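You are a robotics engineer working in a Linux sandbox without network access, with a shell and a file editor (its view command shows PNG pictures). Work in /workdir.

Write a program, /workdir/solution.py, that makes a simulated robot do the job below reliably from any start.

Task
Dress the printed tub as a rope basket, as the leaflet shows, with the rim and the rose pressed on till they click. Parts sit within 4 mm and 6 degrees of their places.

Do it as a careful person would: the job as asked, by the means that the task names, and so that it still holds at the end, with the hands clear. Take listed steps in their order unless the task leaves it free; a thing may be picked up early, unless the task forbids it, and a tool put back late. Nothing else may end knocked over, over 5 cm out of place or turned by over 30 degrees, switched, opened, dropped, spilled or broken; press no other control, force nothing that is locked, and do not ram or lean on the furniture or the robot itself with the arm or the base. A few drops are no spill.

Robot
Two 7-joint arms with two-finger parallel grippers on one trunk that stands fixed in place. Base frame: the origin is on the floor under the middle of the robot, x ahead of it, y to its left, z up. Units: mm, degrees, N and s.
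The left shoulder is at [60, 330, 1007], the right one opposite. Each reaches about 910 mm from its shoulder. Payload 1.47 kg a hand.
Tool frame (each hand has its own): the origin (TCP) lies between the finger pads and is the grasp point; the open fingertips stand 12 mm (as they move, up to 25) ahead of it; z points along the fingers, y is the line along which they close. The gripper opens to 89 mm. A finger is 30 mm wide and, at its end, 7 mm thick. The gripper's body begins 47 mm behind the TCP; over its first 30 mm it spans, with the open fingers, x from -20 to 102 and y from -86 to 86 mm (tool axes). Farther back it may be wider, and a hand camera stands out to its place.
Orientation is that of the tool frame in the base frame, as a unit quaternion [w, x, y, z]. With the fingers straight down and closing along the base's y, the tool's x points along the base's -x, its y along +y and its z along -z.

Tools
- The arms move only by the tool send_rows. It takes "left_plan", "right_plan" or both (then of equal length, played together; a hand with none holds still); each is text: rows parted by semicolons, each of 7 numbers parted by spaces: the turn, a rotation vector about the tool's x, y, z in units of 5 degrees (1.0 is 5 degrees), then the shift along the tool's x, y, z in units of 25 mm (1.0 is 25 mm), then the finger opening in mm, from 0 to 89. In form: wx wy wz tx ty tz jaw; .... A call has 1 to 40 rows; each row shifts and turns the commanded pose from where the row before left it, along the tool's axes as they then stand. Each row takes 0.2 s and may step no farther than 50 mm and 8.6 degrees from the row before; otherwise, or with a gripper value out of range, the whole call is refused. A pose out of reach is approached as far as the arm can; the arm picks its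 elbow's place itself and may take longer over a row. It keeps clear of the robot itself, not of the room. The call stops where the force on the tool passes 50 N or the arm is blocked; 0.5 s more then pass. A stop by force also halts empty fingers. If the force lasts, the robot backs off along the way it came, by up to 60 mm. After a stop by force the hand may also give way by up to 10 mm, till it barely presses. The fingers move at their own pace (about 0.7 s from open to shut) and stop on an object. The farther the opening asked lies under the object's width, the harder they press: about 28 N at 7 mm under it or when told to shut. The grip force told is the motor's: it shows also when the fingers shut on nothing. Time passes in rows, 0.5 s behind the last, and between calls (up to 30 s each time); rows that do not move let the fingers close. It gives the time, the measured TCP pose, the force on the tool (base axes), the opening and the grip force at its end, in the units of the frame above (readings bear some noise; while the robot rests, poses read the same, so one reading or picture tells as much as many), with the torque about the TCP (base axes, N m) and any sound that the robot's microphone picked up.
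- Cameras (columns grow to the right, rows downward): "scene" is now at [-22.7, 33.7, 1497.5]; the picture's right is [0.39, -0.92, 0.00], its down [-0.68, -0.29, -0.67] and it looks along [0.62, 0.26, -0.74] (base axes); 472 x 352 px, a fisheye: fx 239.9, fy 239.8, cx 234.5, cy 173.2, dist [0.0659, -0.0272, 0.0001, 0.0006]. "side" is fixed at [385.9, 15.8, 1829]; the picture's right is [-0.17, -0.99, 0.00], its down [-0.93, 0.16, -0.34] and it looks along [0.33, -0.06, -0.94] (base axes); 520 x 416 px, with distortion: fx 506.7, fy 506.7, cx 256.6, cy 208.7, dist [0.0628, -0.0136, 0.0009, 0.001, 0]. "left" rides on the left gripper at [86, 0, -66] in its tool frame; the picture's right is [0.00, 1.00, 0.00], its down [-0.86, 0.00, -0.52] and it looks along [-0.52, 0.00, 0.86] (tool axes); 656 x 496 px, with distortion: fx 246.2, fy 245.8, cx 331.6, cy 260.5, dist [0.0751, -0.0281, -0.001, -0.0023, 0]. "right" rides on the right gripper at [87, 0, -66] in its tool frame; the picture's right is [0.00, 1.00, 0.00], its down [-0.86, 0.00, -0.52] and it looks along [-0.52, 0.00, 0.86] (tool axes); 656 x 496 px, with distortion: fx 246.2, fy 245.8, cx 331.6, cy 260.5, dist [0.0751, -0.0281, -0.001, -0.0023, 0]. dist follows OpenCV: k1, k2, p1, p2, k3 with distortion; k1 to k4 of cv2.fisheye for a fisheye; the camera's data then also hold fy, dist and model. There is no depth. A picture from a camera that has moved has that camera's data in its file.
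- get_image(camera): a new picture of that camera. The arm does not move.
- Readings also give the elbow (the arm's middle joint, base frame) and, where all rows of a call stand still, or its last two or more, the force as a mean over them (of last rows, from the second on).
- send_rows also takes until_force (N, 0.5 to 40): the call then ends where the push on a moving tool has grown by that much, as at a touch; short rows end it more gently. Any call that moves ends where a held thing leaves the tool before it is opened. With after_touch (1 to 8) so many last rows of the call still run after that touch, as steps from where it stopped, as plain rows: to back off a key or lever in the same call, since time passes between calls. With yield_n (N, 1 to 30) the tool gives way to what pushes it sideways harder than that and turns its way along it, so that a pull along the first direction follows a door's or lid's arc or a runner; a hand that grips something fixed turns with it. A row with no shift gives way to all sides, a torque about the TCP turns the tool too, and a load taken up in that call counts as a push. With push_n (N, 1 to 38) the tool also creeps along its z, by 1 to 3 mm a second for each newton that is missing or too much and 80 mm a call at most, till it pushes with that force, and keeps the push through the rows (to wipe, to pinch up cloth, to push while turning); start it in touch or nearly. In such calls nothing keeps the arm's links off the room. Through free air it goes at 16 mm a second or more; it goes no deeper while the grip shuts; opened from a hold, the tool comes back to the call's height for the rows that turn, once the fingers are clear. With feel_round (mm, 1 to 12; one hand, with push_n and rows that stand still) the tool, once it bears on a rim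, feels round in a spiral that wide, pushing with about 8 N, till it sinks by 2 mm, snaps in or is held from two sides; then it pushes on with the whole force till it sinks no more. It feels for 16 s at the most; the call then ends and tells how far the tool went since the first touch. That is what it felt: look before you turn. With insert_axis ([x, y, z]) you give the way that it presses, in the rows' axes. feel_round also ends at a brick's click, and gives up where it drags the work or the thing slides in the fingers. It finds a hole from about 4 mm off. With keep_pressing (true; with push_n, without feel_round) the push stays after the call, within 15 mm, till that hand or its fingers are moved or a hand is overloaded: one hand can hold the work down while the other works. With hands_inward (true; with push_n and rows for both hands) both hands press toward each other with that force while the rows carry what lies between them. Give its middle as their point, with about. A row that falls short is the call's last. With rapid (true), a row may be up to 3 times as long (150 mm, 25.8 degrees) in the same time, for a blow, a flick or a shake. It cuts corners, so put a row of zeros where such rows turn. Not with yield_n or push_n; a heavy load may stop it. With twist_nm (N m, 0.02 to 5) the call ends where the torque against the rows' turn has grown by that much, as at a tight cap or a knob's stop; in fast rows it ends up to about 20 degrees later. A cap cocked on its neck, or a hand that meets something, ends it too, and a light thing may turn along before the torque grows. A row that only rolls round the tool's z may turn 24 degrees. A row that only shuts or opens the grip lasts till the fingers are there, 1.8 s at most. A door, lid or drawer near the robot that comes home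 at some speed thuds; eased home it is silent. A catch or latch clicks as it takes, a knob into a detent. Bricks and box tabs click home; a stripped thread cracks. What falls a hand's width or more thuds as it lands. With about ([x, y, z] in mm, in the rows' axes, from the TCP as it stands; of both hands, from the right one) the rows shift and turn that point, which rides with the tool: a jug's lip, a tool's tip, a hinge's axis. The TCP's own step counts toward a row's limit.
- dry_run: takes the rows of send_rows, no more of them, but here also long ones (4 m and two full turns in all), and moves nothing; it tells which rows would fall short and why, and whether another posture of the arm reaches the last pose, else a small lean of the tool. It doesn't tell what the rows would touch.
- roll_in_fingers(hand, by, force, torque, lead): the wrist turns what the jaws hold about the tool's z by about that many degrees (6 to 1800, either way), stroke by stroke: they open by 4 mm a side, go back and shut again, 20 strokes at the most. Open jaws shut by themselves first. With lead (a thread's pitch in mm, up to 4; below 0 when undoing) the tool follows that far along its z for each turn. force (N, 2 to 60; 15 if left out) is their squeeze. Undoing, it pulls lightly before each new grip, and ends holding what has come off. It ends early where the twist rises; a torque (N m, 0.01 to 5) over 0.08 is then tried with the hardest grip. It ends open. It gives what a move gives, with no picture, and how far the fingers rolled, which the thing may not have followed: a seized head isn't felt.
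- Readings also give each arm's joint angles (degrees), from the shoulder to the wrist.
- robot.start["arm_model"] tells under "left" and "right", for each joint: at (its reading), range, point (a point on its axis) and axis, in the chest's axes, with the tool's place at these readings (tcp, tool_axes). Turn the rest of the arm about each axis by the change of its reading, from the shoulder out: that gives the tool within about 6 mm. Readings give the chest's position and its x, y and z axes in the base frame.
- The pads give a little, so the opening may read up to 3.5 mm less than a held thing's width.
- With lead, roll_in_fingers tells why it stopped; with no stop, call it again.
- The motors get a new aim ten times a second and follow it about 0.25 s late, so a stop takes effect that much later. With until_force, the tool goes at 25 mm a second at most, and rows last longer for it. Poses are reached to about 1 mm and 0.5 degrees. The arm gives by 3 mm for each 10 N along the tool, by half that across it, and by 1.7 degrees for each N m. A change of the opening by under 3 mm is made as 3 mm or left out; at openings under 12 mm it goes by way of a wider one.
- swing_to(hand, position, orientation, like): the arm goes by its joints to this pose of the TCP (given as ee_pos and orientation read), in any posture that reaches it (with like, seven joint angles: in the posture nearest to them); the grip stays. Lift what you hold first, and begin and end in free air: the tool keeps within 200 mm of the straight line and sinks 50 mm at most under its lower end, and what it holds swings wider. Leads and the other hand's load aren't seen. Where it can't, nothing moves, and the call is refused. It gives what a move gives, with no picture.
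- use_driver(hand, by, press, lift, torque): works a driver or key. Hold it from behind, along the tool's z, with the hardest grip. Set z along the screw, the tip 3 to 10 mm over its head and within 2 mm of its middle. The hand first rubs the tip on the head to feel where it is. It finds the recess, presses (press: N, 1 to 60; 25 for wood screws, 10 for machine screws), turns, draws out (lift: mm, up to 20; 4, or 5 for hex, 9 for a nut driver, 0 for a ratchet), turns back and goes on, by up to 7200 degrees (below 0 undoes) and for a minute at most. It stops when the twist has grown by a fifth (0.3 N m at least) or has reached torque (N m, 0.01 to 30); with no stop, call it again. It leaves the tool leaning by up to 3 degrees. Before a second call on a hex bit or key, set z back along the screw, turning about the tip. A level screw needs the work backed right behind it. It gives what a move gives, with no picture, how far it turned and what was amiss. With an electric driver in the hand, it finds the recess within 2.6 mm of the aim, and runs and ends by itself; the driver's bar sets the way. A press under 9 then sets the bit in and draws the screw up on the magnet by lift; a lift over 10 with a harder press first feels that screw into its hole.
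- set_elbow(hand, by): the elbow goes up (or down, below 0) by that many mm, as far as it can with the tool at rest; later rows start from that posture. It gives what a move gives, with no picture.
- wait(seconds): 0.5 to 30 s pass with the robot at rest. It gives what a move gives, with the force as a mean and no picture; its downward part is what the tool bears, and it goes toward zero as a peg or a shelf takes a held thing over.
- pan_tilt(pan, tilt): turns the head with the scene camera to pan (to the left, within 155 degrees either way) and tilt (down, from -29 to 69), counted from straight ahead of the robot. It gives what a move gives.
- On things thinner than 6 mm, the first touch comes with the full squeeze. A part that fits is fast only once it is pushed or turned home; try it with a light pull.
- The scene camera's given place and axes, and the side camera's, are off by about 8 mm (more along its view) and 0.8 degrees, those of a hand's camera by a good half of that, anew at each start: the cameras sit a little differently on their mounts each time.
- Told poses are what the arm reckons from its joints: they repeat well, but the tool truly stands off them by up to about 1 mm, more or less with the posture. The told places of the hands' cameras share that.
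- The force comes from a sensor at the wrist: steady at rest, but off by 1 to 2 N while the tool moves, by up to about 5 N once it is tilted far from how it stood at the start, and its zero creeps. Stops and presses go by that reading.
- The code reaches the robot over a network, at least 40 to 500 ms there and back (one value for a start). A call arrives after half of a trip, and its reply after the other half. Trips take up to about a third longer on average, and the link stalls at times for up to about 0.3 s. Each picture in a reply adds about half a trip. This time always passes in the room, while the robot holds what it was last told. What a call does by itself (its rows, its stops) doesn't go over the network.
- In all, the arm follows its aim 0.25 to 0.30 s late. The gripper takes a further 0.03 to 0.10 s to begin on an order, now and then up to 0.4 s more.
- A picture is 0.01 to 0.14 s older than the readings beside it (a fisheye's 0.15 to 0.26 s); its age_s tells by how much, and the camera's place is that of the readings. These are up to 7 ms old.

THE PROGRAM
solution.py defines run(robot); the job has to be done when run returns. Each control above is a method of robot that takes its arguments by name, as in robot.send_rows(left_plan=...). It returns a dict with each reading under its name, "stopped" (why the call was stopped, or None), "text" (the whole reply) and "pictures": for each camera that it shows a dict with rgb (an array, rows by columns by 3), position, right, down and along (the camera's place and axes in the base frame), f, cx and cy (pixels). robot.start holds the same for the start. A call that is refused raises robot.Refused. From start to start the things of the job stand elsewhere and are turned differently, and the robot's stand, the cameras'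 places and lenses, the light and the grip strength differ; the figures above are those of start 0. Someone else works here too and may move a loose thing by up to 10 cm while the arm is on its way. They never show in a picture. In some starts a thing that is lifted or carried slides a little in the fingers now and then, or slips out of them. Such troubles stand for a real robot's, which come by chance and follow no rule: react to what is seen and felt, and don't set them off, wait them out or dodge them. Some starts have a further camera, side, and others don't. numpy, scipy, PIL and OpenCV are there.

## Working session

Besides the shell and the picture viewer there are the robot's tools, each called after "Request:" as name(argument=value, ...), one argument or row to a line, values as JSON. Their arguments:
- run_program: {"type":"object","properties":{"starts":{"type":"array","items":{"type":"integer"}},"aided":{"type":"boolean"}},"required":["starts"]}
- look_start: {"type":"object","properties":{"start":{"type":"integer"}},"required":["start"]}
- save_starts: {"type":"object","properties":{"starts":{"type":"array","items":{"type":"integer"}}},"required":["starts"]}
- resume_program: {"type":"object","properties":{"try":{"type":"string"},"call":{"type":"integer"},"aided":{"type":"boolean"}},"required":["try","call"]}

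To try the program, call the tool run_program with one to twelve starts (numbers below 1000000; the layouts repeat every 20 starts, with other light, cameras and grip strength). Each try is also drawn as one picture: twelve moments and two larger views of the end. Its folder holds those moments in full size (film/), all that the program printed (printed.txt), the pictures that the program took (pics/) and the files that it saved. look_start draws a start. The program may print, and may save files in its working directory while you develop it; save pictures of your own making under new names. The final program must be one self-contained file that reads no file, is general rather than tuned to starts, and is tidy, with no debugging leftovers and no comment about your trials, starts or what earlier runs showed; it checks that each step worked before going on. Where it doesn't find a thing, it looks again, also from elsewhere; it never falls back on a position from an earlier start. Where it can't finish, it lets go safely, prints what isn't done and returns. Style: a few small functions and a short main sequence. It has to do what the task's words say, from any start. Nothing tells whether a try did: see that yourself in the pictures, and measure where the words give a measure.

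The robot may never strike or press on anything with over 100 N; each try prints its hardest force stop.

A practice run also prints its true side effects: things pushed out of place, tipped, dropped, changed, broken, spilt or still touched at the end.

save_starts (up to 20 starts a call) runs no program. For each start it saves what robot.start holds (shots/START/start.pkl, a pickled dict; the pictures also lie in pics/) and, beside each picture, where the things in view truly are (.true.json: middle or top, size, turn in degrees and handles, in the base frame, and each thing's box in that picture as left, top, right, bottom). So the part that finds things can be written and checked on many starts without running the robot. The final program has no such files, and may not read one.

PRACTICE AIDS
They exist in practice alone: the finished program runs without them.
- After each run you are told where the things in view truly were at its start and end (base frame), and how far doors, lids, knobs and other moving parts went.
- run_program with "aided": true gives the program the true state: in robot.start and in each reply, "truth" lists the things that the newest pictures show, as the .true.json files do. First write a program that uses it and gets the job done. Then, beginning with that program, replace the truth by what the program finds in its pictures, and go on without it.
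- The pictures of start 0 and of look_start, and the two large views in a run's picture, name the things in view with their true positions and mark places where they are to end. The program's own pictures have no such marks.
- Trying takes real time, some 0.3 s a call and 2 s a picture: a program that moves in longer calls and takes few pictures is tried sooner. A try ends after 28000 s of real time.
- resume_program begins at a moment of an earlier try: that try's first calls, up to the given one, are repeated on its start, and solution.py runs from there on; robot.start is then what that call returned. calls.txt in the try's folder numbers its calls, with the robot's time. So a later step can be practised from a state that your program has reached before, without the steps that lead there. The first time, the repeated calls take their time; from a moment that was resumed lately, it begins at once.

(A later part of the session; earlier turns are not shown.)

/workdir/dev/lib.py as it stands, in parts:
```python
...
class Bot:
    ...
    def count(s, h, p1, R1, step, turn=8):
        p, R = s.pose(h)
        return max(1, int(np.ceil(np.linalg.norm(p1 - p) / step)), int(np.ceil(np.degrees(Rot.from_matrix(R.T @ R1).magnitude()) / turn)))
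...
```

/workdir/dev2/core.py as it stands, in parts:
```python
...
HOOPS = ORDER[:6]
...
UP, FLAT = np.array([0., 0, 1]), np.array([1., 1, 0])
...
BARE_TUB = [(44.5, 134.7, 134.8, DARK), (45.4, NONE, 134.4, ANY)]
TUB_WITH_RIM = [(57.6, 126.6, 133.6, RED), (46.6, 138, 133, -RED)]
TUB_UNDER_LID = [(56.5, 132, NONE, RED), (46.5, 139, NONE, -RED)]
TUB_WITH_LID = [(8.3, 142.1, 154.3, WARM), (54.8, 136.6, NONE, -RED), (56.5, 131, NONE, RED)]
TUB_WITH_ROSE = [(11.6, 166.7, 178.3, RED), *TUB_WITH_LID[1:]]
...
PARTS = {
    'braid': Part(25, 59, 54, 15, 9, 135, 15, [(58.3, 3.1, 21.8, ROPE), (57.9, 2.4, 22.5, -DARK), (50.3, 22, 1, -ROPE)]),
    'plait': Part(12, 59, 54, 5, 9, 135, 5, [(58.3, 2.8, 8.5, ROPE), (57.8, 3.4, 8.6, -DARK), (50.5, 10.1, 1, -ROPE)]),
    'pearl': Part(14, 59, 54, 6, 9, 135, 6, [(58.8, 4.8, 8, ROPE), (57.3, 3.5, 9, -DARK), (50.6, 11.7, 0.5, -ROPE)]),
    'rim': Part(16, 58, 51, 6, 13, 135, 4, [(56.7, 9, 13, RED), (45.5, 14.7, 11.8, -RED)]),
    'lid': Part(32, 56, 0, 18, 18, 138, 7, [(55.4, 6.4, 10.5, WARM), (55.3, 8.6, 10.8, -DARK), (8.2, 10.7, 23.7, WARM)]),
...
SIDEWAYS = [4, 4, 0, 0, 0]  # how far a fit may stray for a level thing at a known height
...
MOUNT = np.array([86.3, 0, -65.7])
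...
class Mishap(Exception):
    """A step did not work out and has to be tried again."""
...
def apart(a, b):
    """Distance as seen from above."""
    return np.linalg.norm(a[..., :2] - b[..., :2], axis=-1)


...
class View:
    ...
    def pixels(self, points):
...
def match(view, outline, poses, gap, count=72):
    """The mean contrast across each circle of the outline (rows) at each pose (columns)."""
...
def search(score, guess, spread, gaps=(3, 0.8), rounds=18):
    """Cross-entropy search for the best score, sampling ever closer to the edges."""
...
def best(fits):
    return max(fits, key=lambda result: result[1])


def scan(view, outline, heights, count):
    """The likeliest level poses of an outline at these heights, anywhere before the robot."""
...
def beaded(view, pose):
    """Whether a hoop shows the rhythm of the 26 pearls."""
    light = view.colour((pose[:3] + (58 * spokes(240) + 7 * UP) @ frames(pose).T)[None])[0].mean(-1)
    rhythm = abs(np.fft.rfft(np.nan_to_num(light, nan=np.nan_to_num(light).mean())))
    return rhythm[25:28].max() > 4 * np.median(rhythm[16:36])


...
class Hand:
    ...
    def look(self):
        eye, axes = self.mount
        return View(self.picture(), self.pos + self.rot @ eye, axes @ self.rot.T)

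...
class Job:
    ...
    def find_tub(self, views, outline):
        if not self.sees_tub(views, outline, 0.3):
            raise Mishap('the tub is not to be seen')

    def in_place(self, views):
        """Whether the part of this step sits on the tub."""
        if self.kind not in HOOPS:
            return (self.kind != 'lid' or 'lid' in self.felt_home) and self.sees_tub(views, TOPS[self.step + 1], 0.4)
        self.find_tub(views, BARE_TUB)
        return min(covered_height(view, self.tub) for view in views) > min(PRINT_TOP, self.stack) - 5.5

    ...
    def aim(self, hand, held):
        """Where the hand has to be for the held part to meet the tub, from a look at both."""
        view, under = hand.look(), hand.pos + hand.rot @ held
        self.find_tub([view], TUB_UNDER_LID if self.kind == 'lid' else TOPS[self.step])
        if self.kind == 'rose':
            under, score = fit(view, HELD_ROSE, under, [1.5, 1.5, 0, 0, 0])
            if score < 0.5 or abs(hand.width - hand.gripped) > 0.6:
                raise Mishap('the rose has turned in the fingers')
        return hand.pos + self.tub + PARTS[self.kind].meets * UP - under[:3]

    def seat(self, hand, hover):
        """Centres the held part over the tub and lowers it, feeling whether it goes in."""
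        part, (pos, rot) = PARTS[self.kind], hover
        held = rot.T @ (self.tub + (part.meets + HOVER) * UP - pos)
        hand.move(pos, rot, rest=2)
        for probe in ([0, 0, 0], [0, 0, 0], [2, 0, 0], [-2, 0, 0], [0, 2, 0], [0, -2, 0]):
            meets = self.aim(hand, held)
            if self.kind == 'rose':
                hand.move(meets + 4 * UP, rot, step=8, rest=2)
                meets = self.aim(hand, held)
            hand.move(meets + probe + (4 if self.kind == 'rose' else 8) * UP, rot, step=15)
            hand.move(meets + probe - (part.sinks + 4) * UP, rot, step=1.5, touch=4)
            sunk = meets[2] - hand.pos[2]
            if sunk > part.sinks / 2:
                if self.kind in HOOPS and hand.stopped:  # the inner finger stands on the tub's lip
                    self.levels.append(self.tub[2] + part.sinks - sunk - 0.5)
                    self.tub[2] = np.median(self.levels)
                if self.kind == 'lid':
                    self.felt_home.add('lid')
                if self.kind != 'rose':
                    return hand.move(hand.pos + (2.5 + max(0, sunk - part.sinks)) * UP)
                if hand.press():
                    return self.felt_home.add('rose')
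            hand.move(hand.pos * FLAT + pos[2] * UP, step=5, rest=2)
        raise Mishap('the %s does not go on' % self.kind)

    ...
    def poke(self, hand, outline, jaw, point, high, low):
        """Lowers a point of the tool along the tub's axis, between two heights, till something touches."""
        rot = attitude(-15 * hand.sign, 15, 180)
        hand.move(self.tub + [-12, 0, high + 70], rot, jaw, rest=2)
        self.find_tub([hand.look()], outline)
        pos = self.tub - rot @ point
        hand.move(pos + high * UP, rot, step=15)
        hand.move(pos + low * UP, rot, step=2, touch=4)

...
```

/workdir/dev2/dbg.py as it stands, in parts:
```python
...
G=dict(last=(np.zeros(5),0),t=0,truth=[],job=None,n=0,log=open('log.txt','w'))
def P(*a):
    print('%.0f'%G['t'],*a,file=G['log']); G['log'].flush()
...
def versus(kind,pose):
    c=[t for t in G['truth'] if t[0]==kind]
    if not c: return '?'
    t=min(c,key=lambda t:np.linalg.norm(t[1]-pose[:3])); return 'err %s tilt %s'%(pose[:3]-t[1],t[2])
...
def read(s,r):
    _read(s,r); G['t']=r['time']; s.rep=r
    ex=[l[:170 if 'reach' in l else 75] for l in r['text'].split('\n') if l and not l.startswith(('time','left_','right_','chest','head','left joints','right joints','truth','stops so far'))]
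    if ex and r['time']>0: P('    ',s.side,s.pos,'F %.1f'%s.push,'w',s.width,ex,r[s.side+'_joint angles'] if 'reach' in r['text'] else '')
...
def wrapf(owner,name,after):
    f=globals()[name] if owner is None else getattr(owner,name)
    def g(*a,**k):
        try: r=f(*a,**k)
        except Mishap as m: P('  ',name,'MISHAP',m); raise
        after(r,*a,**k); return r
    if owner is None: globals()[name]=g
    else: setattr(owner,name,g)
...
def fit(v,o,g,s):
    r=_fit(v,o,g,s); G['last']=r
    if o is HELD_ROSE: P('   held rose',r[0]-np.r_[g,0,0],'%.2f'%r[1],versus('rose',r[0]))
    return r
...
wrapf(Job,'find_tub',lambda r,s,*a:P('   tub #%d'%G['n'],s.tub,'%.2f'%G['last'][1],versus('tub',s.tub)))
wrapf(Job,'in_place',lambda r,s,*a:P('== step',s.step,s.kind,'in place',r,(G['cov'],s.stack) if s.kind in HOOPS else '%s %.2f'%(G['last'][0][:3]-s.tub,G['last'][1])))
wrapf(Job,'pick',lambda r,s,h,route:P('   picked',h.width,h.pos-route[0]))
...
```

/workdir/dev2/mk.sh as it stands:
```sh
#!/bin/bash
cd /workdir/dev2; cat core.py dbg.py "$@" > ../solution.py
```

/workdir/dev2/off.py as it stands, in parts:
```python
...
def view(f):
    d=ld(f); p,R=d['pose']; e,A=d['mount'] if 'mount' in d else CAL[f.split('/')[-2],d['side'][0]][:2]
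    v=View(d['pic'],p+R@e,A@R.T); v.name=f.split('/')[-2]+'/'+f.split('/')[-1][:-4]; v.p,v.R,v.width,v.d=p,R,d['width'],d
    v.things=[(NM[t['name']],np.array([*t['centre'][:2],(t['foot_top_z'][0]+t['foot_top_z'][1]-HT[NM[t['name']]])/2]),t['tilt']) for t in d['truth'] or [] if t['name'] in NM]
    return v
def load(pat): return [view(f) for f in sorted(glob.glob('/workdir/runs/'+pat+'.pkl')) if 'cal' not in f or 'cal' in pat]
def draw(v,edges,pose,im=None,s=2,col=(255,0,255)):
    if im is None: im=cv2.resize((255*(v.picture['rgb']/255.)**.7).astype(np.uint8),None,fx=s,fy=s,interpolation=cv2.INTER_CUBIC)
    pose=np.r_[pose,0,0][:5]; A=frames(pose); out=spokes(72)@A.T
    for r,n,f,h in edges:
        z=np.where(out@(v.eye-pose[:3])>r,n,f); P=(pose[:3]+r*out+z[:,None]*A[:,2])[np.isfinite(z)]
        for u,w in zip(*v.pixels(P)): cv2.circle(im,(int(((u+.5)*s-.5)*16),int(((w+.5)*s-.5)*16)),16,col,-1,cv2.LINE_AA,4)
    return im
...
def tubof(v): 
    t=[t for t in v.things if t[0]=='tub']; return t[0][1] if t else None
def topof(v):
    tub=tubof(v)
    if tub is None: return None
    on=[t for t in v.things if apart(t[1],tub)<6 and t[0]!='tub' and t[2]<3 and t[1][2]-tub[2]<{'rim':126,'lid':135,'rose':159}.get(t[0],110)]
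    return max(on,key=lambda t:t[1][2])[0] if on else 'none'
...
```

```bash
cd /workdir/dev2; for s in 50 51 59; do echo "-- $s"; grep -B6 "poke left.*(40" ../runs/049_start$s/log.txt | grep -v "survey\|--" | cut -c1-130; grep  "poke.*(40" ../runs/049_start$s/log.txt | cut -c1-60; done
```

```text
-- 50
192    tub #22 [710.5  -5.4 748.7] 0.58 err [-1.5 -5.4 -0.3] tilt 0
192 == step 3 pearl in place False ([69, 74], 84)
192    tub #22 [710.5  -5.4 748.7] 0.58 err [-1.5 -5.4 -0.3] tilt 0
201    tub #23 [713.3  -0.2 748.7] 0.54 err [ 1.3 -0.2 -0.3] tilt 0
209      left [729.8  30.3 888.5] F 1.3 w 39.6 ['stopped in row 23 (left hand): the force on the tool changed by as much as '] 
209    poke left [729.8  30.3 888.5] (40, array([-15. ,  33.5,  24.4]), 150, 86)
274    tub #30 [709.1   0.8 748.7] 0.60 err [-1.9 -5.2 -0.3] tilt 0
274 == step 4 plait in place False ([81, 86], 96)
274    tub #30 [709.2   0.8 748.7] 0.60 err [-1.8 -5.2 -0.3] tilt 0
285    tub #31 [712.6   5.5 748.7] 0.58 err [ 1.6 -0.5 -0.3] tilt 0
292      left [729.1  36.  886.5] F 1.5 w 40.0 ['stopped in row 23 (left hand): the force on the tool changed by as much as '] 
292    poke left [729.1  36.  886.5] (40, array([-15. ,  33.5,  24.4]), 150, 98)
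209    poke left [729.8  30.3 888.5] (40, array([-15. ,  33.
225    poke right [730.1 -29.1 861.6] (40, array([-15. , -33
292    poke left [729.1  36.  886.5] (40, array([-15. ,  33.
308    poke right [728.7 -23.7 874.4] (40, array([-15. , -33
-- 51
211    tub #25 [713.1   2.6 748.9] 0.57 err [ 0.1  2.6 -0.1] tilt 0
211 == step 3 pearl in place False ([72, 73], 84)
211    tub #25 [713.2   2.6 748.9] 0.57 err [ 0.2  2.6 -0.1] tilt 0
221    tub #26 [713.   -0.3 748.9] 0.48 err [ 0.  -0.3 -0.1] tilt 0
228      left [730.   30.1 888.5] F 1.2 w 39.6 ['stopped in row 22 (left hand): the force on the tool changed by as much as '] 
228    poke left [730.   30.1 888.5] (40, array([-15. ,  33.5,  24.4]), 150, 86)
228    poke left [730.   30.1 888.5] (40, array([-15. ,  33.
244    poke right [731.2 -29.9 863.7] (40, array([-15. , -33
-- 59
250    tub #26 [716.4  -4.4 749.5] 0.55 err [ 3.4 -3.4  0.5] tilt 0
250 == step 4 plait in place False ([85, 85], 96)
250    tub #26 [716.4  -4.4 749.5] 0.55 err [ 3.4 -3.4  0.5] tilt 0
262    tub #27 [715.3  -0.1 749.5] 0.54 err [2.3 0.9 0.5] tilt 0
270      left [731.8  29.7 887.5] F 0.9 w 40.0 ['stopped in row 24 (left hand): the force on the tool changed by as much as '] 
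270    poke left [731.8  29.7 887.5] (40, array([-15. ,  33.5,  24.4]), 150, 98)
270    poke left [731.8  29.7 887.5] (40, array([-15. ,  33.
286    poke right [732.2 -31.6 875.9] (40, array([-15. , -33
```

```bash
cd /workdir/dev2; cat > t30.py <<'EOF'
from off import *
ims=[]
for pat in ['049_start57/012*','049_start58/041*']:
    v=load(pat)[0]; t=tubof(v); print(v.name,'prior',v.d['tub']-t)
    for i in range(4):
        p,s=fit(v,BARE_TUB,v.d['tub'],SIDEWAYS); print('  from prior',p[:3]-t,round(s,2),end='')
    p,s=fit(v,BARE_TUB,t,[1,1,0,0,0]); print('\n  from truth',p[:3]-t,round(s,2),match(v,BARE_TUB,p[None],1.5).T)
    print('  scan',[(g[:2]-t[:2],round(fit(v,BARE_TUB,g,SIDEWAYS)[1],2)) for g in scan(v,BARE_TUB,[749],4)])
    ims.append(draw(v,BARE_TUB,p,s=1))
v=load('049_start51/019*')[0]; t=[t for t in v.things if t[0]=='pearl'][0]; print(t)
p,s=fit(v,PARTS['pearl'].outline,t[1],[5,5,2.5,4,4]); print(p,s,beaded(v,p)); ims.append(draw(v,PARTS['pearl'].outline,p,s=1)); ims.append(ims[0]*0)
cv2.imwrite('/workdir/v/a.png',np.vstack([np.hstack(ims[:2]),np.hstack(ims[2:])])[...,::-1])
EOF
python t30.py; grep -h "  tub #" ../runs/049*/log.txt ../runs/033*/log.txt | sed 's/.*\] \(0\.[0-9]*\) err.*/\1/' | sort -n | head -30 | tr '\n' ' '
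```

```text
049_start57/012_l_braid prior [-1.3  6.7  0.6]
  from prior [-1.3  1.3  0.6] 0.37  from prior [-1.3  1.3  0.6] 0.37  from prior [-1.3  1.3  0.6] 0.37  from prior [-1.3  1.3  0.6] 0.37
  from truth [-1.1  0.9  0. ] 0.34 [[0.1 0.7]]
  scan [(array([-202. , -121.5]), np.float64(0.43)), (array([ -75.5, -182. ]), np.float64(0.44)), (array([-251.5,  -99.5]), np.float64(0.35)), (array([ -15. , -209.5]), np.float64(0.36))]
049_start58/041_l_rim prior [-0.2  5.9 -0.5]
  from prior [-2.  -0.4 -0.5] 0.38  from prior [-2.  -0.4 -0.5] 0.38  from prior [-2.1 -0.4 -0.5] 0.38  from prior [-2.1 -0.4 -0.5] 0.38
  from truth [-2.1  0.   0. ] 0.38 [[0.2 0.6]]
  scan [(array([-85.5, -51. ]), np.float64(0.32)), (array([  2.5, -67.5]), np.float64(0.41)), (array([-36. , -89.5]), np.float64(0.31)), (array([ -47. , -111.5]), np.float64(0.29))]
('pearl', array([ 686., -313.,  749.]), 0)
[ 685.  -312.1  748.7    0.3    0.8] 0.357430823521979 False
0.40 0.41 0.42 0.43 0.43 0.43 0.44 0.44 0.44 0.44 0.44 0.44 0.45 0.45 0.45 0.45 0.45 0.45 0.45 0.45 0.45 0.45 0.45 0.45 0.46 0.46 0.46 0.46 0.46 0.46 
```

View /workdir/v/a.png

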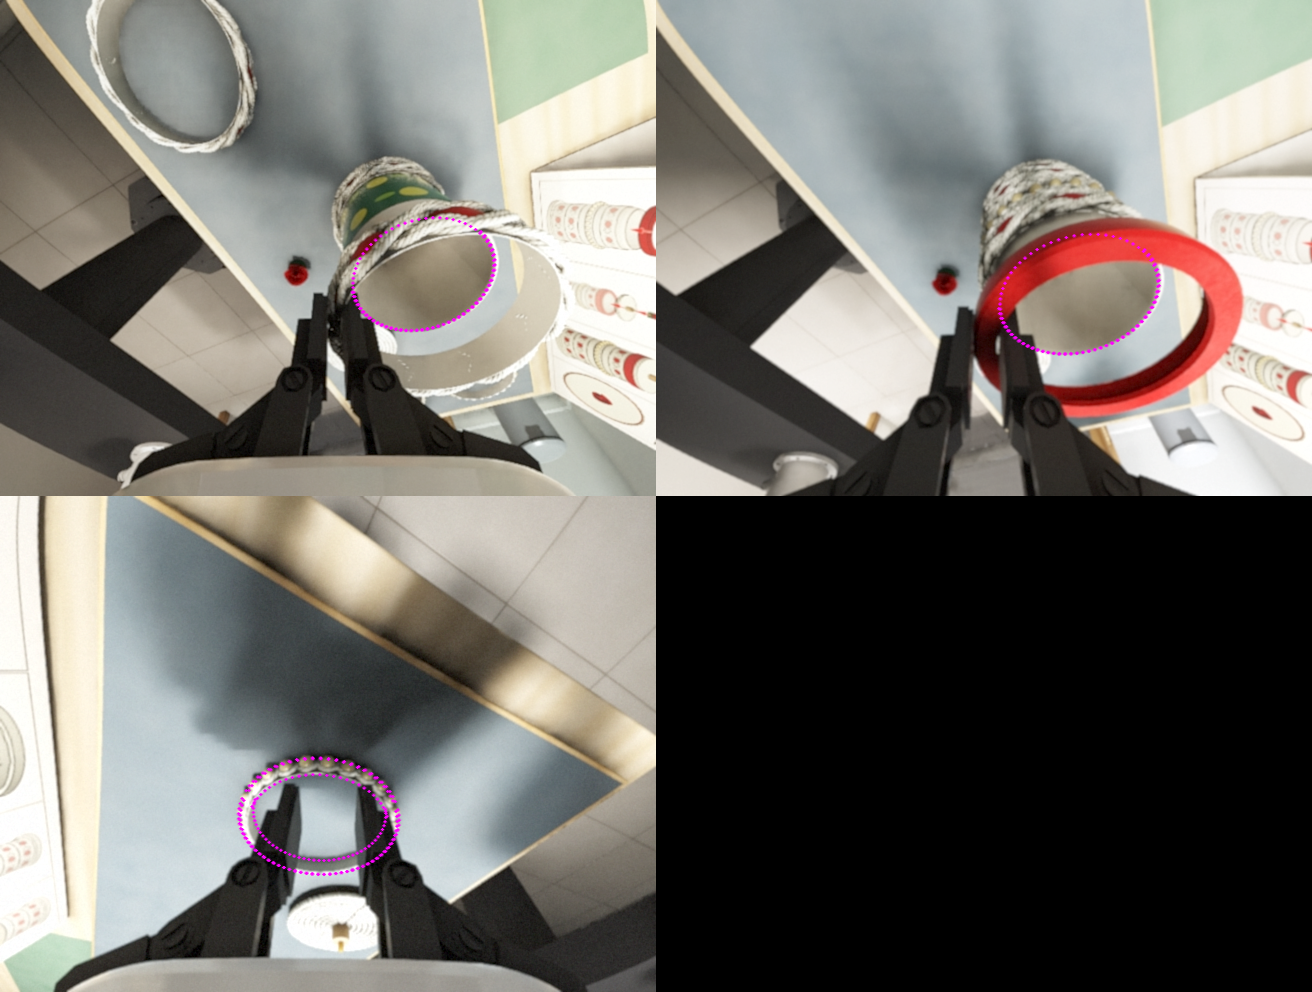

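```bash
cd /workdir/dev2; cat > t31.py <<'EOF'
from off import *
import re
R={}
for r in sorted(glob.glob('/workdir/runs/03[123]*')+glob.glob('/workdir/runs/049*')+[x for a in sys.argv[1:] for x in glob.glob('/workdir/runs/'+a+'*')]):
    L=open(r+'/log.txt').read().split('\n')
    for i,l in enumerate(L):
        m=re.search(r'tub #(\d+) ',l)
        m2=re.search(r'(left|right) \[([^\]]*)\] F .* w (8\.\d|9\.\d) .*changed',L[i+1]) if m and i+1<len(L) else None
        if not m2: continue
        f=glob.glob(r+'/%03d_*.pkl'%int(m.group(1)))[0]; v=view(f); kind=f.split('_')[-1][:-4]
        h=[t for t in v.things if t[0]==kind and t[1][2]>880]
        if not h or tubof(v) is None: continue
        pos=np.array(m2.group(2).split(),float); off=(h[0][1]+pos-v.p-tubof(v))[:2]
        u=(tubof(v)-pos)[:2]; u/=np.linalg.norm(u); off=np.array([off@u,off@[-u[1],u[0]]])
        nx=[x for x in L[i+2:] if '== step' in x or 'tub #' in x and 0][:1]
        ok='True' in nx[0] if nx else True
        R.setdefault((m2.group(1),kind),[]).append([*off,h[0][2],ok])
        if not ok: print(v.name,off,'tilt',h[0][2],'z %.1f'%pos[2])
np.set_printoptions(precision=2)
for k,e in sorted(R.items()): e=np.array(e,float); print(k,len(e),'mean',e.mean(0),'sd',e.std(0)[:2])
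EOF
python t31.py
```

```text
031_start10/008_r_braid [0.5 0.9] tilt 0 z 908.5
031_start10/024_r_pearl [-1. -1.] tilt 0 z 908.4
031_start14/024_l_plait [ 1.3 -2.4] tilt 0 z 909.6
031_start14/025_l_plait [ 1.  -2.2] tilt 0 z 909.6
031_start14/026_l_plait [ 3.1 -1.2] tilt 0 z 909.4
031_start14/027_l_plait [ 0.7 -4.1] tilt 0 z 909.4
031_start14/028_l_plait [ 0.4 -1. ] tilt 0 z 909.4
031_start14/029_l_plait [ 3.1 -4.3] tilt 0 z 913.6
031_start14/033_l_plait [-0.1 -2.6] tilt 0 z 909.6
031_start15/019_r_pearl [ 0.5 -0.6] tilt 0 z 909.5
032_start28/027_l_plait [-0.3  0.6] tilt 0 z 908.8
032_start39/008_r_braid [-0.6  0.6] tilt 0 z 909.7
032_start39/024_r_pearl [-1.3 -1.1] tilt 0 z 910.1
033_start33/028_r_braid [0.7 0.4] tilt 0 z 909.2
033_start49/012_l_braid [ 0.6 -0.8] tilt 0 z 908.5
049_start50/020_r_pearl [-1.5  1.3] tilt 1 z 908.9
049_start50/028_r_plait [-0.8  1.3] tilt 0 z 908.9
049_start51/023_r_pearl [ 0.1 -0.2] tilt 0 z 909.0
049_start59/024_r_plait [-1.1 -0.5] tilt 1 z 909.4
('left', 'braid') 75 mean [-0.53 -0.72  0.41  0.99] sd [1.18 1.01]
('left', 'plait') 43 mean [-0.12 -0.83  0.14  0.81] sd [1.3  1.29]
('right', 'braid') 35 mean [0.1  0.47 0.17 0.91] sd [0.99 1.16]
('right', 'pearl') 37 mean [-0.06  0.11  0.14  0.86] sd [1.03 0.89]
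('right', 'plait') 36 mean [-0.    0.48  0.33  0.94] sd [0.97 0.96]
```

```bash
cd /workdir/dev2; cat > t32.py <<'EOF'
from off import *
E=[]
for v in (view(f) for r in ['033','049'] for f in sorted(glob.glob('/workdir/runs/%s*/*.pkl'%r)) if f.split('_')[-1][:-4] in('braid','plait','pearl','rim')):
    if v.width>15 or tubof(v) is None: continue
    t=tubof(v); p,s=fit(v,BARE_TUB,v.d['tub'],SIDEWAYS); cam=(v.eye-t)*FLAT; cam/=np.linalg.norm(cam)
    E.append([(v.d['tub']-t)@cam,apart(v.d['tub'],t),(p[:3]-t)@cam,(p[:3]-t)@np.cross(UP,cam),apart(p,t),s,v.d['side']=='left'])
E=np.array(E); np.set_printoptions(precision=2)
for a,b in [(-9,-2),(-2,0),(0,2),(2,4),(4,9)]:
    e=E[(E[:,0]>=a)&(E[:,0]<b)]; print(a,b,len(e),'mean',e.mean(0)[2:],'max err',e[:,4].max().round(1),'min score',e[:,5].min().round(2))
print(np.sort(E[:,4])[-10:])
EOF
python t32.py
```

```text
-9 -2 38 mean [ 1.17 -0.01  1.65  0.48  0.66] max err 4.5 min score 0.43
-2 0 31 mean [0.57 0.25 1.35 0.5  0.42] max err 3.3 min score 0.45
0 2 29 mean [0.77 0.4  1.36 0.49 0.66] max err 3.2 min score 0.44
2 4 23 mean [1.34 0.3  1.74 0.48 0.52] max err 4.2 min score 0.43
4 9 20 mean [1.97 0.62 2.56 0.45 0.65] max err 5.6 min score 0.37
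[3.34 3.34 3.69 4.09 4.16 4.17 4.46 5.01 5.27 5.64]
```

```bash
cd /workdir/dev2; cat > t33.py <<'EOF'
from off import *
E=[];ims=[]
for v in (view(f) for r in ['033','049'] for f in sorted(glob.glob('/workdir/runs/%s*/*.pkl'%r)) if f.split('_')[-1][:-4] in('braid','plait','pearl','rim')):
    if v.width>15 or tubof(v) is None: continue
    t=tubof(v); p,s=fit(v,BARE_TUB,v.d['tub'],SIDEWAYS)
    if apart(p,t)>3.1:
        k=v.name.split('_')[-1]; h=[x for x in v.things if x[0]==k and x[1][2]>880][0]
        print(v.name,'prior',v.d['tub']-t,'fit',p[:3]-t,'%.2f'%s,'hoop true-told',(h[1]-v.d['tub'])[:2],'mount',v.d['mount'][0]-MOUNT)
        if apart(p,t)>4:
            im=draw(v,BARE_TUB,p); im=draw(v,BARE_TUB,t,im,col=(0,255,0)); u,w=v.pixels(t+135*UP); ims.append(cv2.getRectSubPix(im,(400,300),(float(2*u),float(2*w))))
ims=ims[:6]
while len(ims)%3: ims.append(ims[0]*0)
cv2.imwrite('/workdir/v/a.png',np.vstack([np.hstack(ims[i:i+3]) for i in range(0,len(ims),3)])[...,::-1])
EOF
python t33.py
```

```text
033_start40/012_l_braid prior [ 1.4  5.  -0.1] fit [ 0.5  4.1 -0.1] 0.48 hoop true-told [-1.4 -3. ] mount [-0.  -0.2 -1.5]
033_start40/024_l_plait prior [ 1.9  1.7 -0.2] fit [ 0.9  3.1 -0.2] 0.53 hoop true-told [-0.9 -2.7] mount [-0.  -0.2 -1.5]
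033_start44/008_r_braid prior [-0.7 -5.   1.7] fit [-1.  -4.   1.7] 0.46 hoop true-told [-0.3  1. ] mount [ 3.7  1.7 -0.8]
049_start53/011_r_braid prior [3.  2.3 1. ] fit [-0.7 -4.4  1. ] 0.47 hoop true-told [0.  0.7] mount [-5.6  0.8  8.8]
049_start53/023_r_pearl prior [2.3 1.4 0.2] fit [-1.  -3.   0.2] 0.45 hoop true-told [-1.3  2.6] mount [-5.6  0.8  8.8]
049_start55/008_r_braid prior [-1.1 -5.7  2. ] fit [-1.4 -4.8  2. ] 0.44 hoop true-told [-0.9  1.7] mount [-0.7  1.8 -3.2]
049_start55/012_l_braid prior [-1.2 -7.1  2. ] fit [0.1 3.2 2. ] 0.46 hoop true-told [-0.8 -1.9] mount [ 0.9  0.  -5.8]
049_start55/016_r_plait prior [-1.8 -6.1  2. ] fit [-1.7 -5.4  2. ] 0.44 hoop true-told [0.8 1.1] mount [-0.7  1.8 -3.2]
049_start55/020_r_pearl prior [-1.8 -6.5  2. ] fit [-2.5 -4.7  2. ] 0.45 hoop true-told [-0.2  1.5] mount [-0.7  1.8 -3.2]
049_start55/024_l_plait prior [-1.3 -6.9  2. ] fit [-0.7  3.3  2. ] 0.46 hoop true-told [-1.7 -1.1] mount [ 0.9  0.  -5.8]
049_start55/028_l_braid prior [-1.4 -6.9  2. ] fit [-0.5  3.7  2. ] 0.46 hoop true-told [-0.6 -2.1] mount [ 0.9  0.  -5.8]
049_start56/008_r_braid prior [0.5 1.1 1.1] fit [-0.5 -3.3  1.1] 0.48 hoop true-told [-0.5  0.9] mount [ 5.2 -1.1  2.1]
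049_start59/032_r_braid prior [ 4.8 -3.6  0.5] fit [ 1.3 -4.   0.5] 0.45 hoop true-told [-0.8  2.6] mount [ 5.1 -1.4 -3.7]
```

View /workdir/v/a.png

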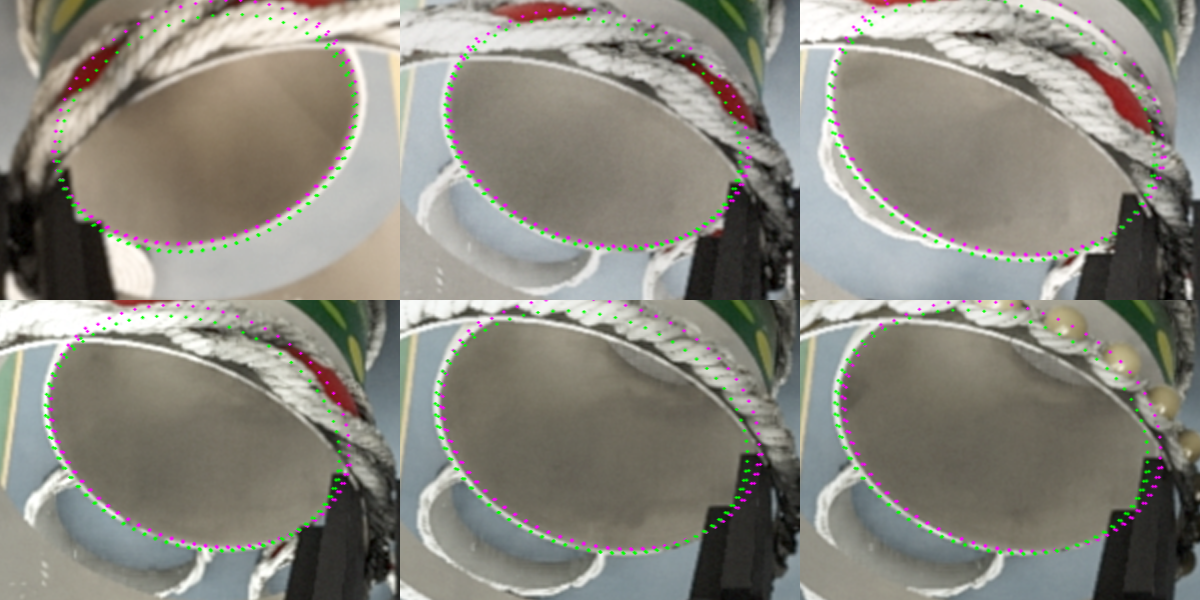

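```bash
cd /workdir/dev2; grep -c "changed by" ../runs/049_start55/log.txt ../runs/049_start52/log.txt; python - <<'EOF'
s=open('core.py').read()
def rep(a,b):
    global s
    assert s.count(a)==1,(a,s.count(a)); s=s.replace(a,b)
rep('''    def in_place(self, views):
''','''    def sight_tub(self, view, outline):
        """Corrects the tub's place from a close look, in which a held part may hide half of it."""
        pose, score = fit(view, outline, self.tub, SIDEWAYS)
        if score < 0.27:
            raise Mishap('the tub is not where it was')
        self.tub = pose[:3]

    def in_place(self, views):
''')
rep("self.find_tub([view], TUB_UNDER_LID","self.sight_tub(view, TUB_UNDER_LID")
rep("self.find_tub([hand.look()], outline)","self.sight_tub(hand.look(), outline)")
rep("""(part.sinks + 4) * UP, rot, step=1.5, touch=4)
            sunk = meets[2] - hand.pos[2]
            if sunk > part.sinks / 2:
                if self.kind in HOOPS and hand.stopped:  #""","""(part.sinks + 9) * UP, rot, step=1.5, touch=4)
            sunk = meets[2] - hand.pos[2]
            if hand.stopped and sunk > part.sinks / 2:
                if self.kind in HOOPS:  #""")
open('core.py','w').write(s)
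s=open('dbg.py').read()
rep("wrapf(Job,'in_place'","wrapf(Job,'sight_tub',lambda r,s,*a:P('   tub #%d'%G['n'],s.tub,'%.2f'%G['last'][1],versus('tub',s.tub)))\nwrapf(Job,'in_place'")
open('dbg.py','w').write(s)
EOF
grep -n "sees_tub" -A9 core.py | sed -n 1,22p; grep -h "in place" ../runs/049*/log.txt | grep "rim\|lid\|rose" | awk '{print $5,$8,$NF}' | sort -k1,2 -k3n | awk '{k=$1" "$2; a[k]=a[k]" "$3} END{for(k in a) print k,a[k]}' | cut -c1-200
```

```text
../runs/049_start55/log.txt:8
../runs/049_start52/log.txt:9
452:    def sees_tub(self, views, outline, least):
453-        """Whether the tub's top shows this outline, at its last place or elsewhere. Notes where."""
454-        pose, score = best(fit(view, outline, self.tub, SIDEWAYS) for view in views)
455-        if score < 0.4:
456-            pose, score = best(fit(view, outline, guess, SIDEWAYS)
457-                               for view in views for guess in [self.tub, *scan(view, outline, [self.tub[2]], 3)])
458-        if score > least:
459-            self.tub = pose[:3]
460-        return score > least
461-
--
463:        if not self.sees_tub(views, outline, 0.3):
464-            raise Mishap('the tub is not to be seen')
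465-
466-    def sight_tub(self, view, outline):
467-        """Corrects the tub's place from a close look, in which a held part may hide half of it."""
468-        pose, score = fit(view, outline, self.tub, SIDEWAYS)
469-        if score < 0.27:
470-            raise Mishap('the tub is not where it was')
471-        self.tub = pose[:3]
472-
--
rim False  0.08 0.09 0.09 0.09 0.09 0.10 0.10 0.10 0.10 0.10 0.10 0.10 0.10
rose True  0.51 0.52 0.55 0.56 0.56 0.56 0.57 0.57 0.58 0.59
rim True  0.53 0.53 0.55 0.56 0.56 0.56 0.57 0.57 0.57 0.57 0.57 0.57 0.58 0.59 0.59 0.60 0.61 0.62 0.62 0.62
lid True  0.49 0.50 0.52 0.53 0.55 0.55 0.56 0.58 0.59 0.62
lid False  0.53 0.55 0.56 0.57 0.57 0.57 0.59 0.60 0.62 0.62
rose False  0.10 0.11 0.11 0.12 0.12 0.13 0.13 0.14 0.15 0.15 0.16 0.16
```

```bash
cd /workdir/dev2; for s in 55 52 53; do grep "board\|picked\|changed by\|mount\|press" ../runs/049_start$s/log.txt | cut -c1-78 | head -17 | sed 's/\[.stopped in//' | awk '{printf "%s ; ", $0} END{print "\n"}' | sed 's/  */ /g'; done
```

```text
8 mount left [ 0.9 0. -5.8] [-0. -0.3 0.1] ; 16 mount right [-0.7 1.8 -3.2] [ 0.2 0. -0.3] ; 16 board [ 0. 0. 751.] ; 46 picked 9.0 [0.2 0.6 0.4] ; 93 picked 9.0 [-0.9 -0.6 -0.2] ; 140 picked 9.0 [ 0.6 -0.1 -0.4] ; 186 picked 9.0 [-0.3 0.5 0.1] ; 230 picked 8.3 [0.1 0.3 0. ] ; 276 picked 8.3 [ 0.2 0.3 -0.4] ; 290 left [659.2 25.2 909.2] F 0.6 w 8.3 row 18 (left hand): ; 316 picked 13.1 [0.1 0.4 0.1] ; 352 picked 13.1 [0.1 0.2 0. ] ; 382 left [718. -5.9 904.1] F 1.1 w 89.0 row 8 (left hand): ; 394 press True [718.4 -6. 903.4] ; 418 picked 17.6 [ 0.5 -0. 0.5] ; 432 right [699.1 -4. 922.3] F 0.7 w 17.6 row 14 (right han ; 468 picked 31.4 [ 0.3 1.2 -0. ] ; 

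7 mount left [ 0.1 -1.2 3.1] [ 0. 0.1 -0.2] ; 14 mount right [ 5.8 2.2 -7.5] [ 0.1 -0.3 0.2] ; 14 board [ 0. 0. 749.9] ; 40 picked 8.8 [-0.1 -0.5 -0. ] ; 53 left [662.4 25.6 908.7] F 0.8 w 8.8 row 20 (left hand): ; 83 picked 8.8 [ 0.3 -0.2 -0.8] ; 96 right [662.8 -23.5 909.6] F 0.7 w 8.8 row 19 (right hand) ; 124 picked 8.8 [-0.2 -0.2 -0.9] ; 136 left [661.6 26.6 908.7] F 0.7 w 8.8 row 13 (left hand): ; 165 picked 8.8 [-0.5 0.1 0.1] ; 178 right [662.4 -23.6 909.7] F 1.1 w 8.8 row 13 (right hand ; 204 picked 8.8 [ 0.7 -0.1 -0.7] ; 216 right [663.1 -24. 909.8] F 0.6 w 8.8 row 12 (right hand ; 241 picked 8.8 [-0.3 -0.1 0.6] ; 254 left [662.1 25.7 908.8] F 0.8 w 8.8 row 19 (left hand): ; 278 picked 13.2 [-0.3 0.7 -0.2] ; 305 left [722.6 -2.1 903.7] F 0.7 w 88.8 row 8 (left hand): ; 

8 mount left [ 2.2 0. -10.2] [-0.2 -0. 0.3] ; 17 mount right [-5.6 0.8 8.8] [-0. 0.3 -0. ] ; 17 board [ 0. 0. 750.] ; 76 picked 8.7 [ 0.6 0.3 -0.4] ; 93 right [663.6 -28.4 907.8] F 0.5 w 8.7 row 19 (right hand) ; 127 picked 8.7 [-0.1 -0.1 -0.1] ; 142 left [663.4 23.9 909.2] F 0.4 w 8.7 row 18 (left hand): ; 176 picked 8.7 [0.1 0.1 0.1] ; 191 left [664.3 24.7 909.2] F 0.2 w 8.7 row 13 (left hand): ; 223 picked 8.7 [0.7 0.3 1.2] ; 238 right [663.6 -29.6 907.7] F 1.1 w 8.7 row 13 (right hand ; 270 picked 8.7 [ 0.3 0.1 -0.5] ; 286 right [663.7 -27.8 907.7] F 0.5 w 8.7 row 13 (right hand ; 317 picked 8.7 [-0.5 -0.4 -0.3] ; 332 left [665.8 22.3 908.9] F 0.8 w 8.7 row 19 (left hand): ; 362 picked 13.2 [-0.5 -0.6 0.2] ; 377 left [666.1 19.8 909. ] F 1.0 w 13.2 row 12 (left hand) ; 
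```

```bash
cd /workdir/dev2; grep -h -B1 "== step [0-5]" ../runs/049*/log.txt ../runs/033*/log.txt | grep "  tub #" | sed 's/.*\] \(0\.[0-9]*\) err.*/\1/' | sort -n | head -8 | tr '\n' ' '; cat > t34.py <<'EOF'
from off import *
R={}
for r in sorted(glob.glob('/workdir/runs/049*')):
    for f in sorted(glob.glob(r+'/*.pkl'))[4::3]:
        v=view(f)
        if v.p[2]<1005 or tubof(v) is None: continue
        top=topof(v); t=tubof(v)
        for name,o in (('bare',BARE_TUB),('rim',TUB_WITH_RIM),('lid',TUB_WITH_LID),('rose',TUB_WITH_ROSE)):
            if name!='bare' and v.d['step']<5: continue
            F=[fit(v,o,g,SIDEWAYS) for g in scan(v,o,[749],3)]
            R.setdefault(name,[]).extend((round(float(s),2),p[:2].round().tolist()) for p,s in F if apart(p,t)>15)
for k,x in R.items(): print(k,len(x),sorted(x)[::-1][:4])
EOF
python t34.py
```

```text
0.51 0.51 0.51 0.51 0.51 0.51 0.51 0.51 bare 197 [(0.51, [731.0, 88.0]), (0.51, [730.0, 89.0]), (0.5, [730.0, 91.0]), (0.5, [725.0, 89.0])]
rim 84 [(0.1, [713.0, 68.0]), (0.1, [671.0, -98.0]), (0.1, [667.0, 104.0]), (0.09, [723.0, -104.0])]
lid 88 [(0.21, [703.0, -75.0]), (0.2, [724.0, -72.0]), (0.19, [708.0, -33.0]), (0.18, [742.0, 325.0])]
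rose 83 [(0.2, [713.0, 27.0]), (0.2, [709.0, -30.0]), (0.2, [708.0, -34.0]), (0.19, [711.0, -28.0])]
```

```bash
cd /workdir/dev2; python - <<'EOF'
s=open('core.py').read()
def rep(a,b):
    global s
    assert s.count(a)==1,(a,s.count(a)); s=s.replace(a,b)
rep('''        pose, score = best(fit(view, outline, self.tub, SIDEWAYS) for view in views)
        if score < 0.4:
            pose, score = best(fit(view, outline, guess, SIDEWAYS)
                               for view in views for guess in [self.tub, *scan(view, outline, [self.tub[2]], 3)])
''','''        places = [[fit(view, outline, self.tub, SIDEWAYS) for view in views]]
        if best(places[0])[1] < 0.4:
            guesses = [guess for view in views for guess in scan(view, outline, [self.tub[2]], 4)]
            places += [[fit(view, outline, guess, SIDEWAYS) for view in views] for guess in guesses]
        pose, score = best(max(places, key=lambda fits: sum(score for _, score in fits)))
''')
open('core.py','w').write(s)
EOF
cat > t35.py <<'EOF'
from off import *
R=[]
for r in sorted(glob.glob('/workdir/runs/049*')+glob.glob('/workdir/runs/033*')+glob.glob('/workdir/runs/031*'))[int(sys.argv[1])::2]:
    V=[view(f) for f in sorted(glob.glob(r+'/*.pkl')) if 'cal' not in f][:2] if 0 else [view(f) for f in [f for f in sorted(glob.glob(r+'/*.pkl')) if 'cal' not in f][:2]]
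    t=np.array([712,0,749.]); T=[];F=[(0,0)]
    for g in [g for v in V for g in scan(v,BARE_TUB,[749],4)]:
        f=[fit(v,BARE_TUB,g,SIDEWAYS) for v in V]; (T if apart(best(f)[0],t)<15 else F).append((round(float(f[0][1]+f[1][1]),2),round(float(best(f)[1]),2)))
    print(r[-11:],len(T),'true',max(T),'false',max(F),max(x[1] for x in F))
EOF
export OMP_NUM_THREADS=1 OPENBLAS_NUM_THREADS=1; python t35.py 0 > /tmp/a.txt 2>&1 & python t35.py 1 > /tmp/b.txt 2>&1; wait; cat /tmp/a.txt /tmp/b.txt | sort -k4 | head -30
```

```text
033_start44 2 true (1.0, 0.53) false (0.72, 0.41) 0.43
049_start54 2 true (1.01, 0.53) false (0.77, 0.44) 0.45
049_start58 2 true (1.02, 0.51) false (0.56, 0.37) 0.43
033_start43 2 true (1.03, 0.55) false (0.74, 0.41) 0.43
033_start47 2 true (1.04, 0.52) false (0.7, 0.41) 0.44
049_start59 2 true (1.06, 0.55) false (0.75, 0.49) 0.49
033_start41 2 true (1.07, 0.55) false (0.72, 0.42) 0.44
031_start15 2 true (1.08, 0.58) false (0.84, 0.51) 0.51
031_start12 2 true (1.09, 0.57) false (0.68, 0.45) 0.45
049_start51 2 true (1.11, 0.56) false (0.72, 0.41) 0.43
049_start53 1 true (1.11, 0.57) false (0.67, 0.41) 0.43
031_start19 2 true (1.12, 0.58) false (0.63, 0.42) 0.45
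033_start46 2 true (1.15, 0.61) false (0.75, 0.5) 0.5
033_start49 2 true (1.15, 0.62) false (0.61, 0.36) 0.44
031_start13 2 true (1.18, 0.59) false (0.77, 0.46) 0.46
049_start50 2 true (1.18, 0.6) false (0.78, 0.41) 0.41
033_start45 2 true (1.18, 0.61) false (0.74, 0.49) 0.49
049_start56 2 true (1.2, 0.61) false (0.82, 0.49) 0.49
033_start48 2 true (1.22, 0.62) false (0.61, 0.39) 0.41
049_start55 2 true (1.22, 0.62) false (0.69, 0.48) 0.48
031_start17 2 true (1.23, 0.61) false (0.74, 0.51) 0.51
031_start16 2 true (1.23, 0.62) false (0.84, 0.51) 0.51
031_start10 2 true (1.23, 0.63) false (0.82, 0.5) 0.5
033_start40 2 true (1.25, 0.63) false (0.69, 0.44) 0.44
033_start33 2 true (1.26, 0.67) false (0.75, 0.41) 0.42
049_start57 2 true (1.27, 0.64) false (0.69, 0.41) 0.42
031_start18 2 true (1.27, 0.64) false (0.75, 0.42) 0.43
031_start11 2 true (1.32, 0.69) false (0.81, 0.48) 0.48
031_start14 2 true (1.36, 0.69) false (0.7, 0.43) 0.43
049_start52 2 true (1.4, 0.7) false (0.75, 0.49) 0.49
```

```bash
cd /workdir/dev2; cp core.py core_v5.py; ./mk.sh
```

```text
(no output)
```

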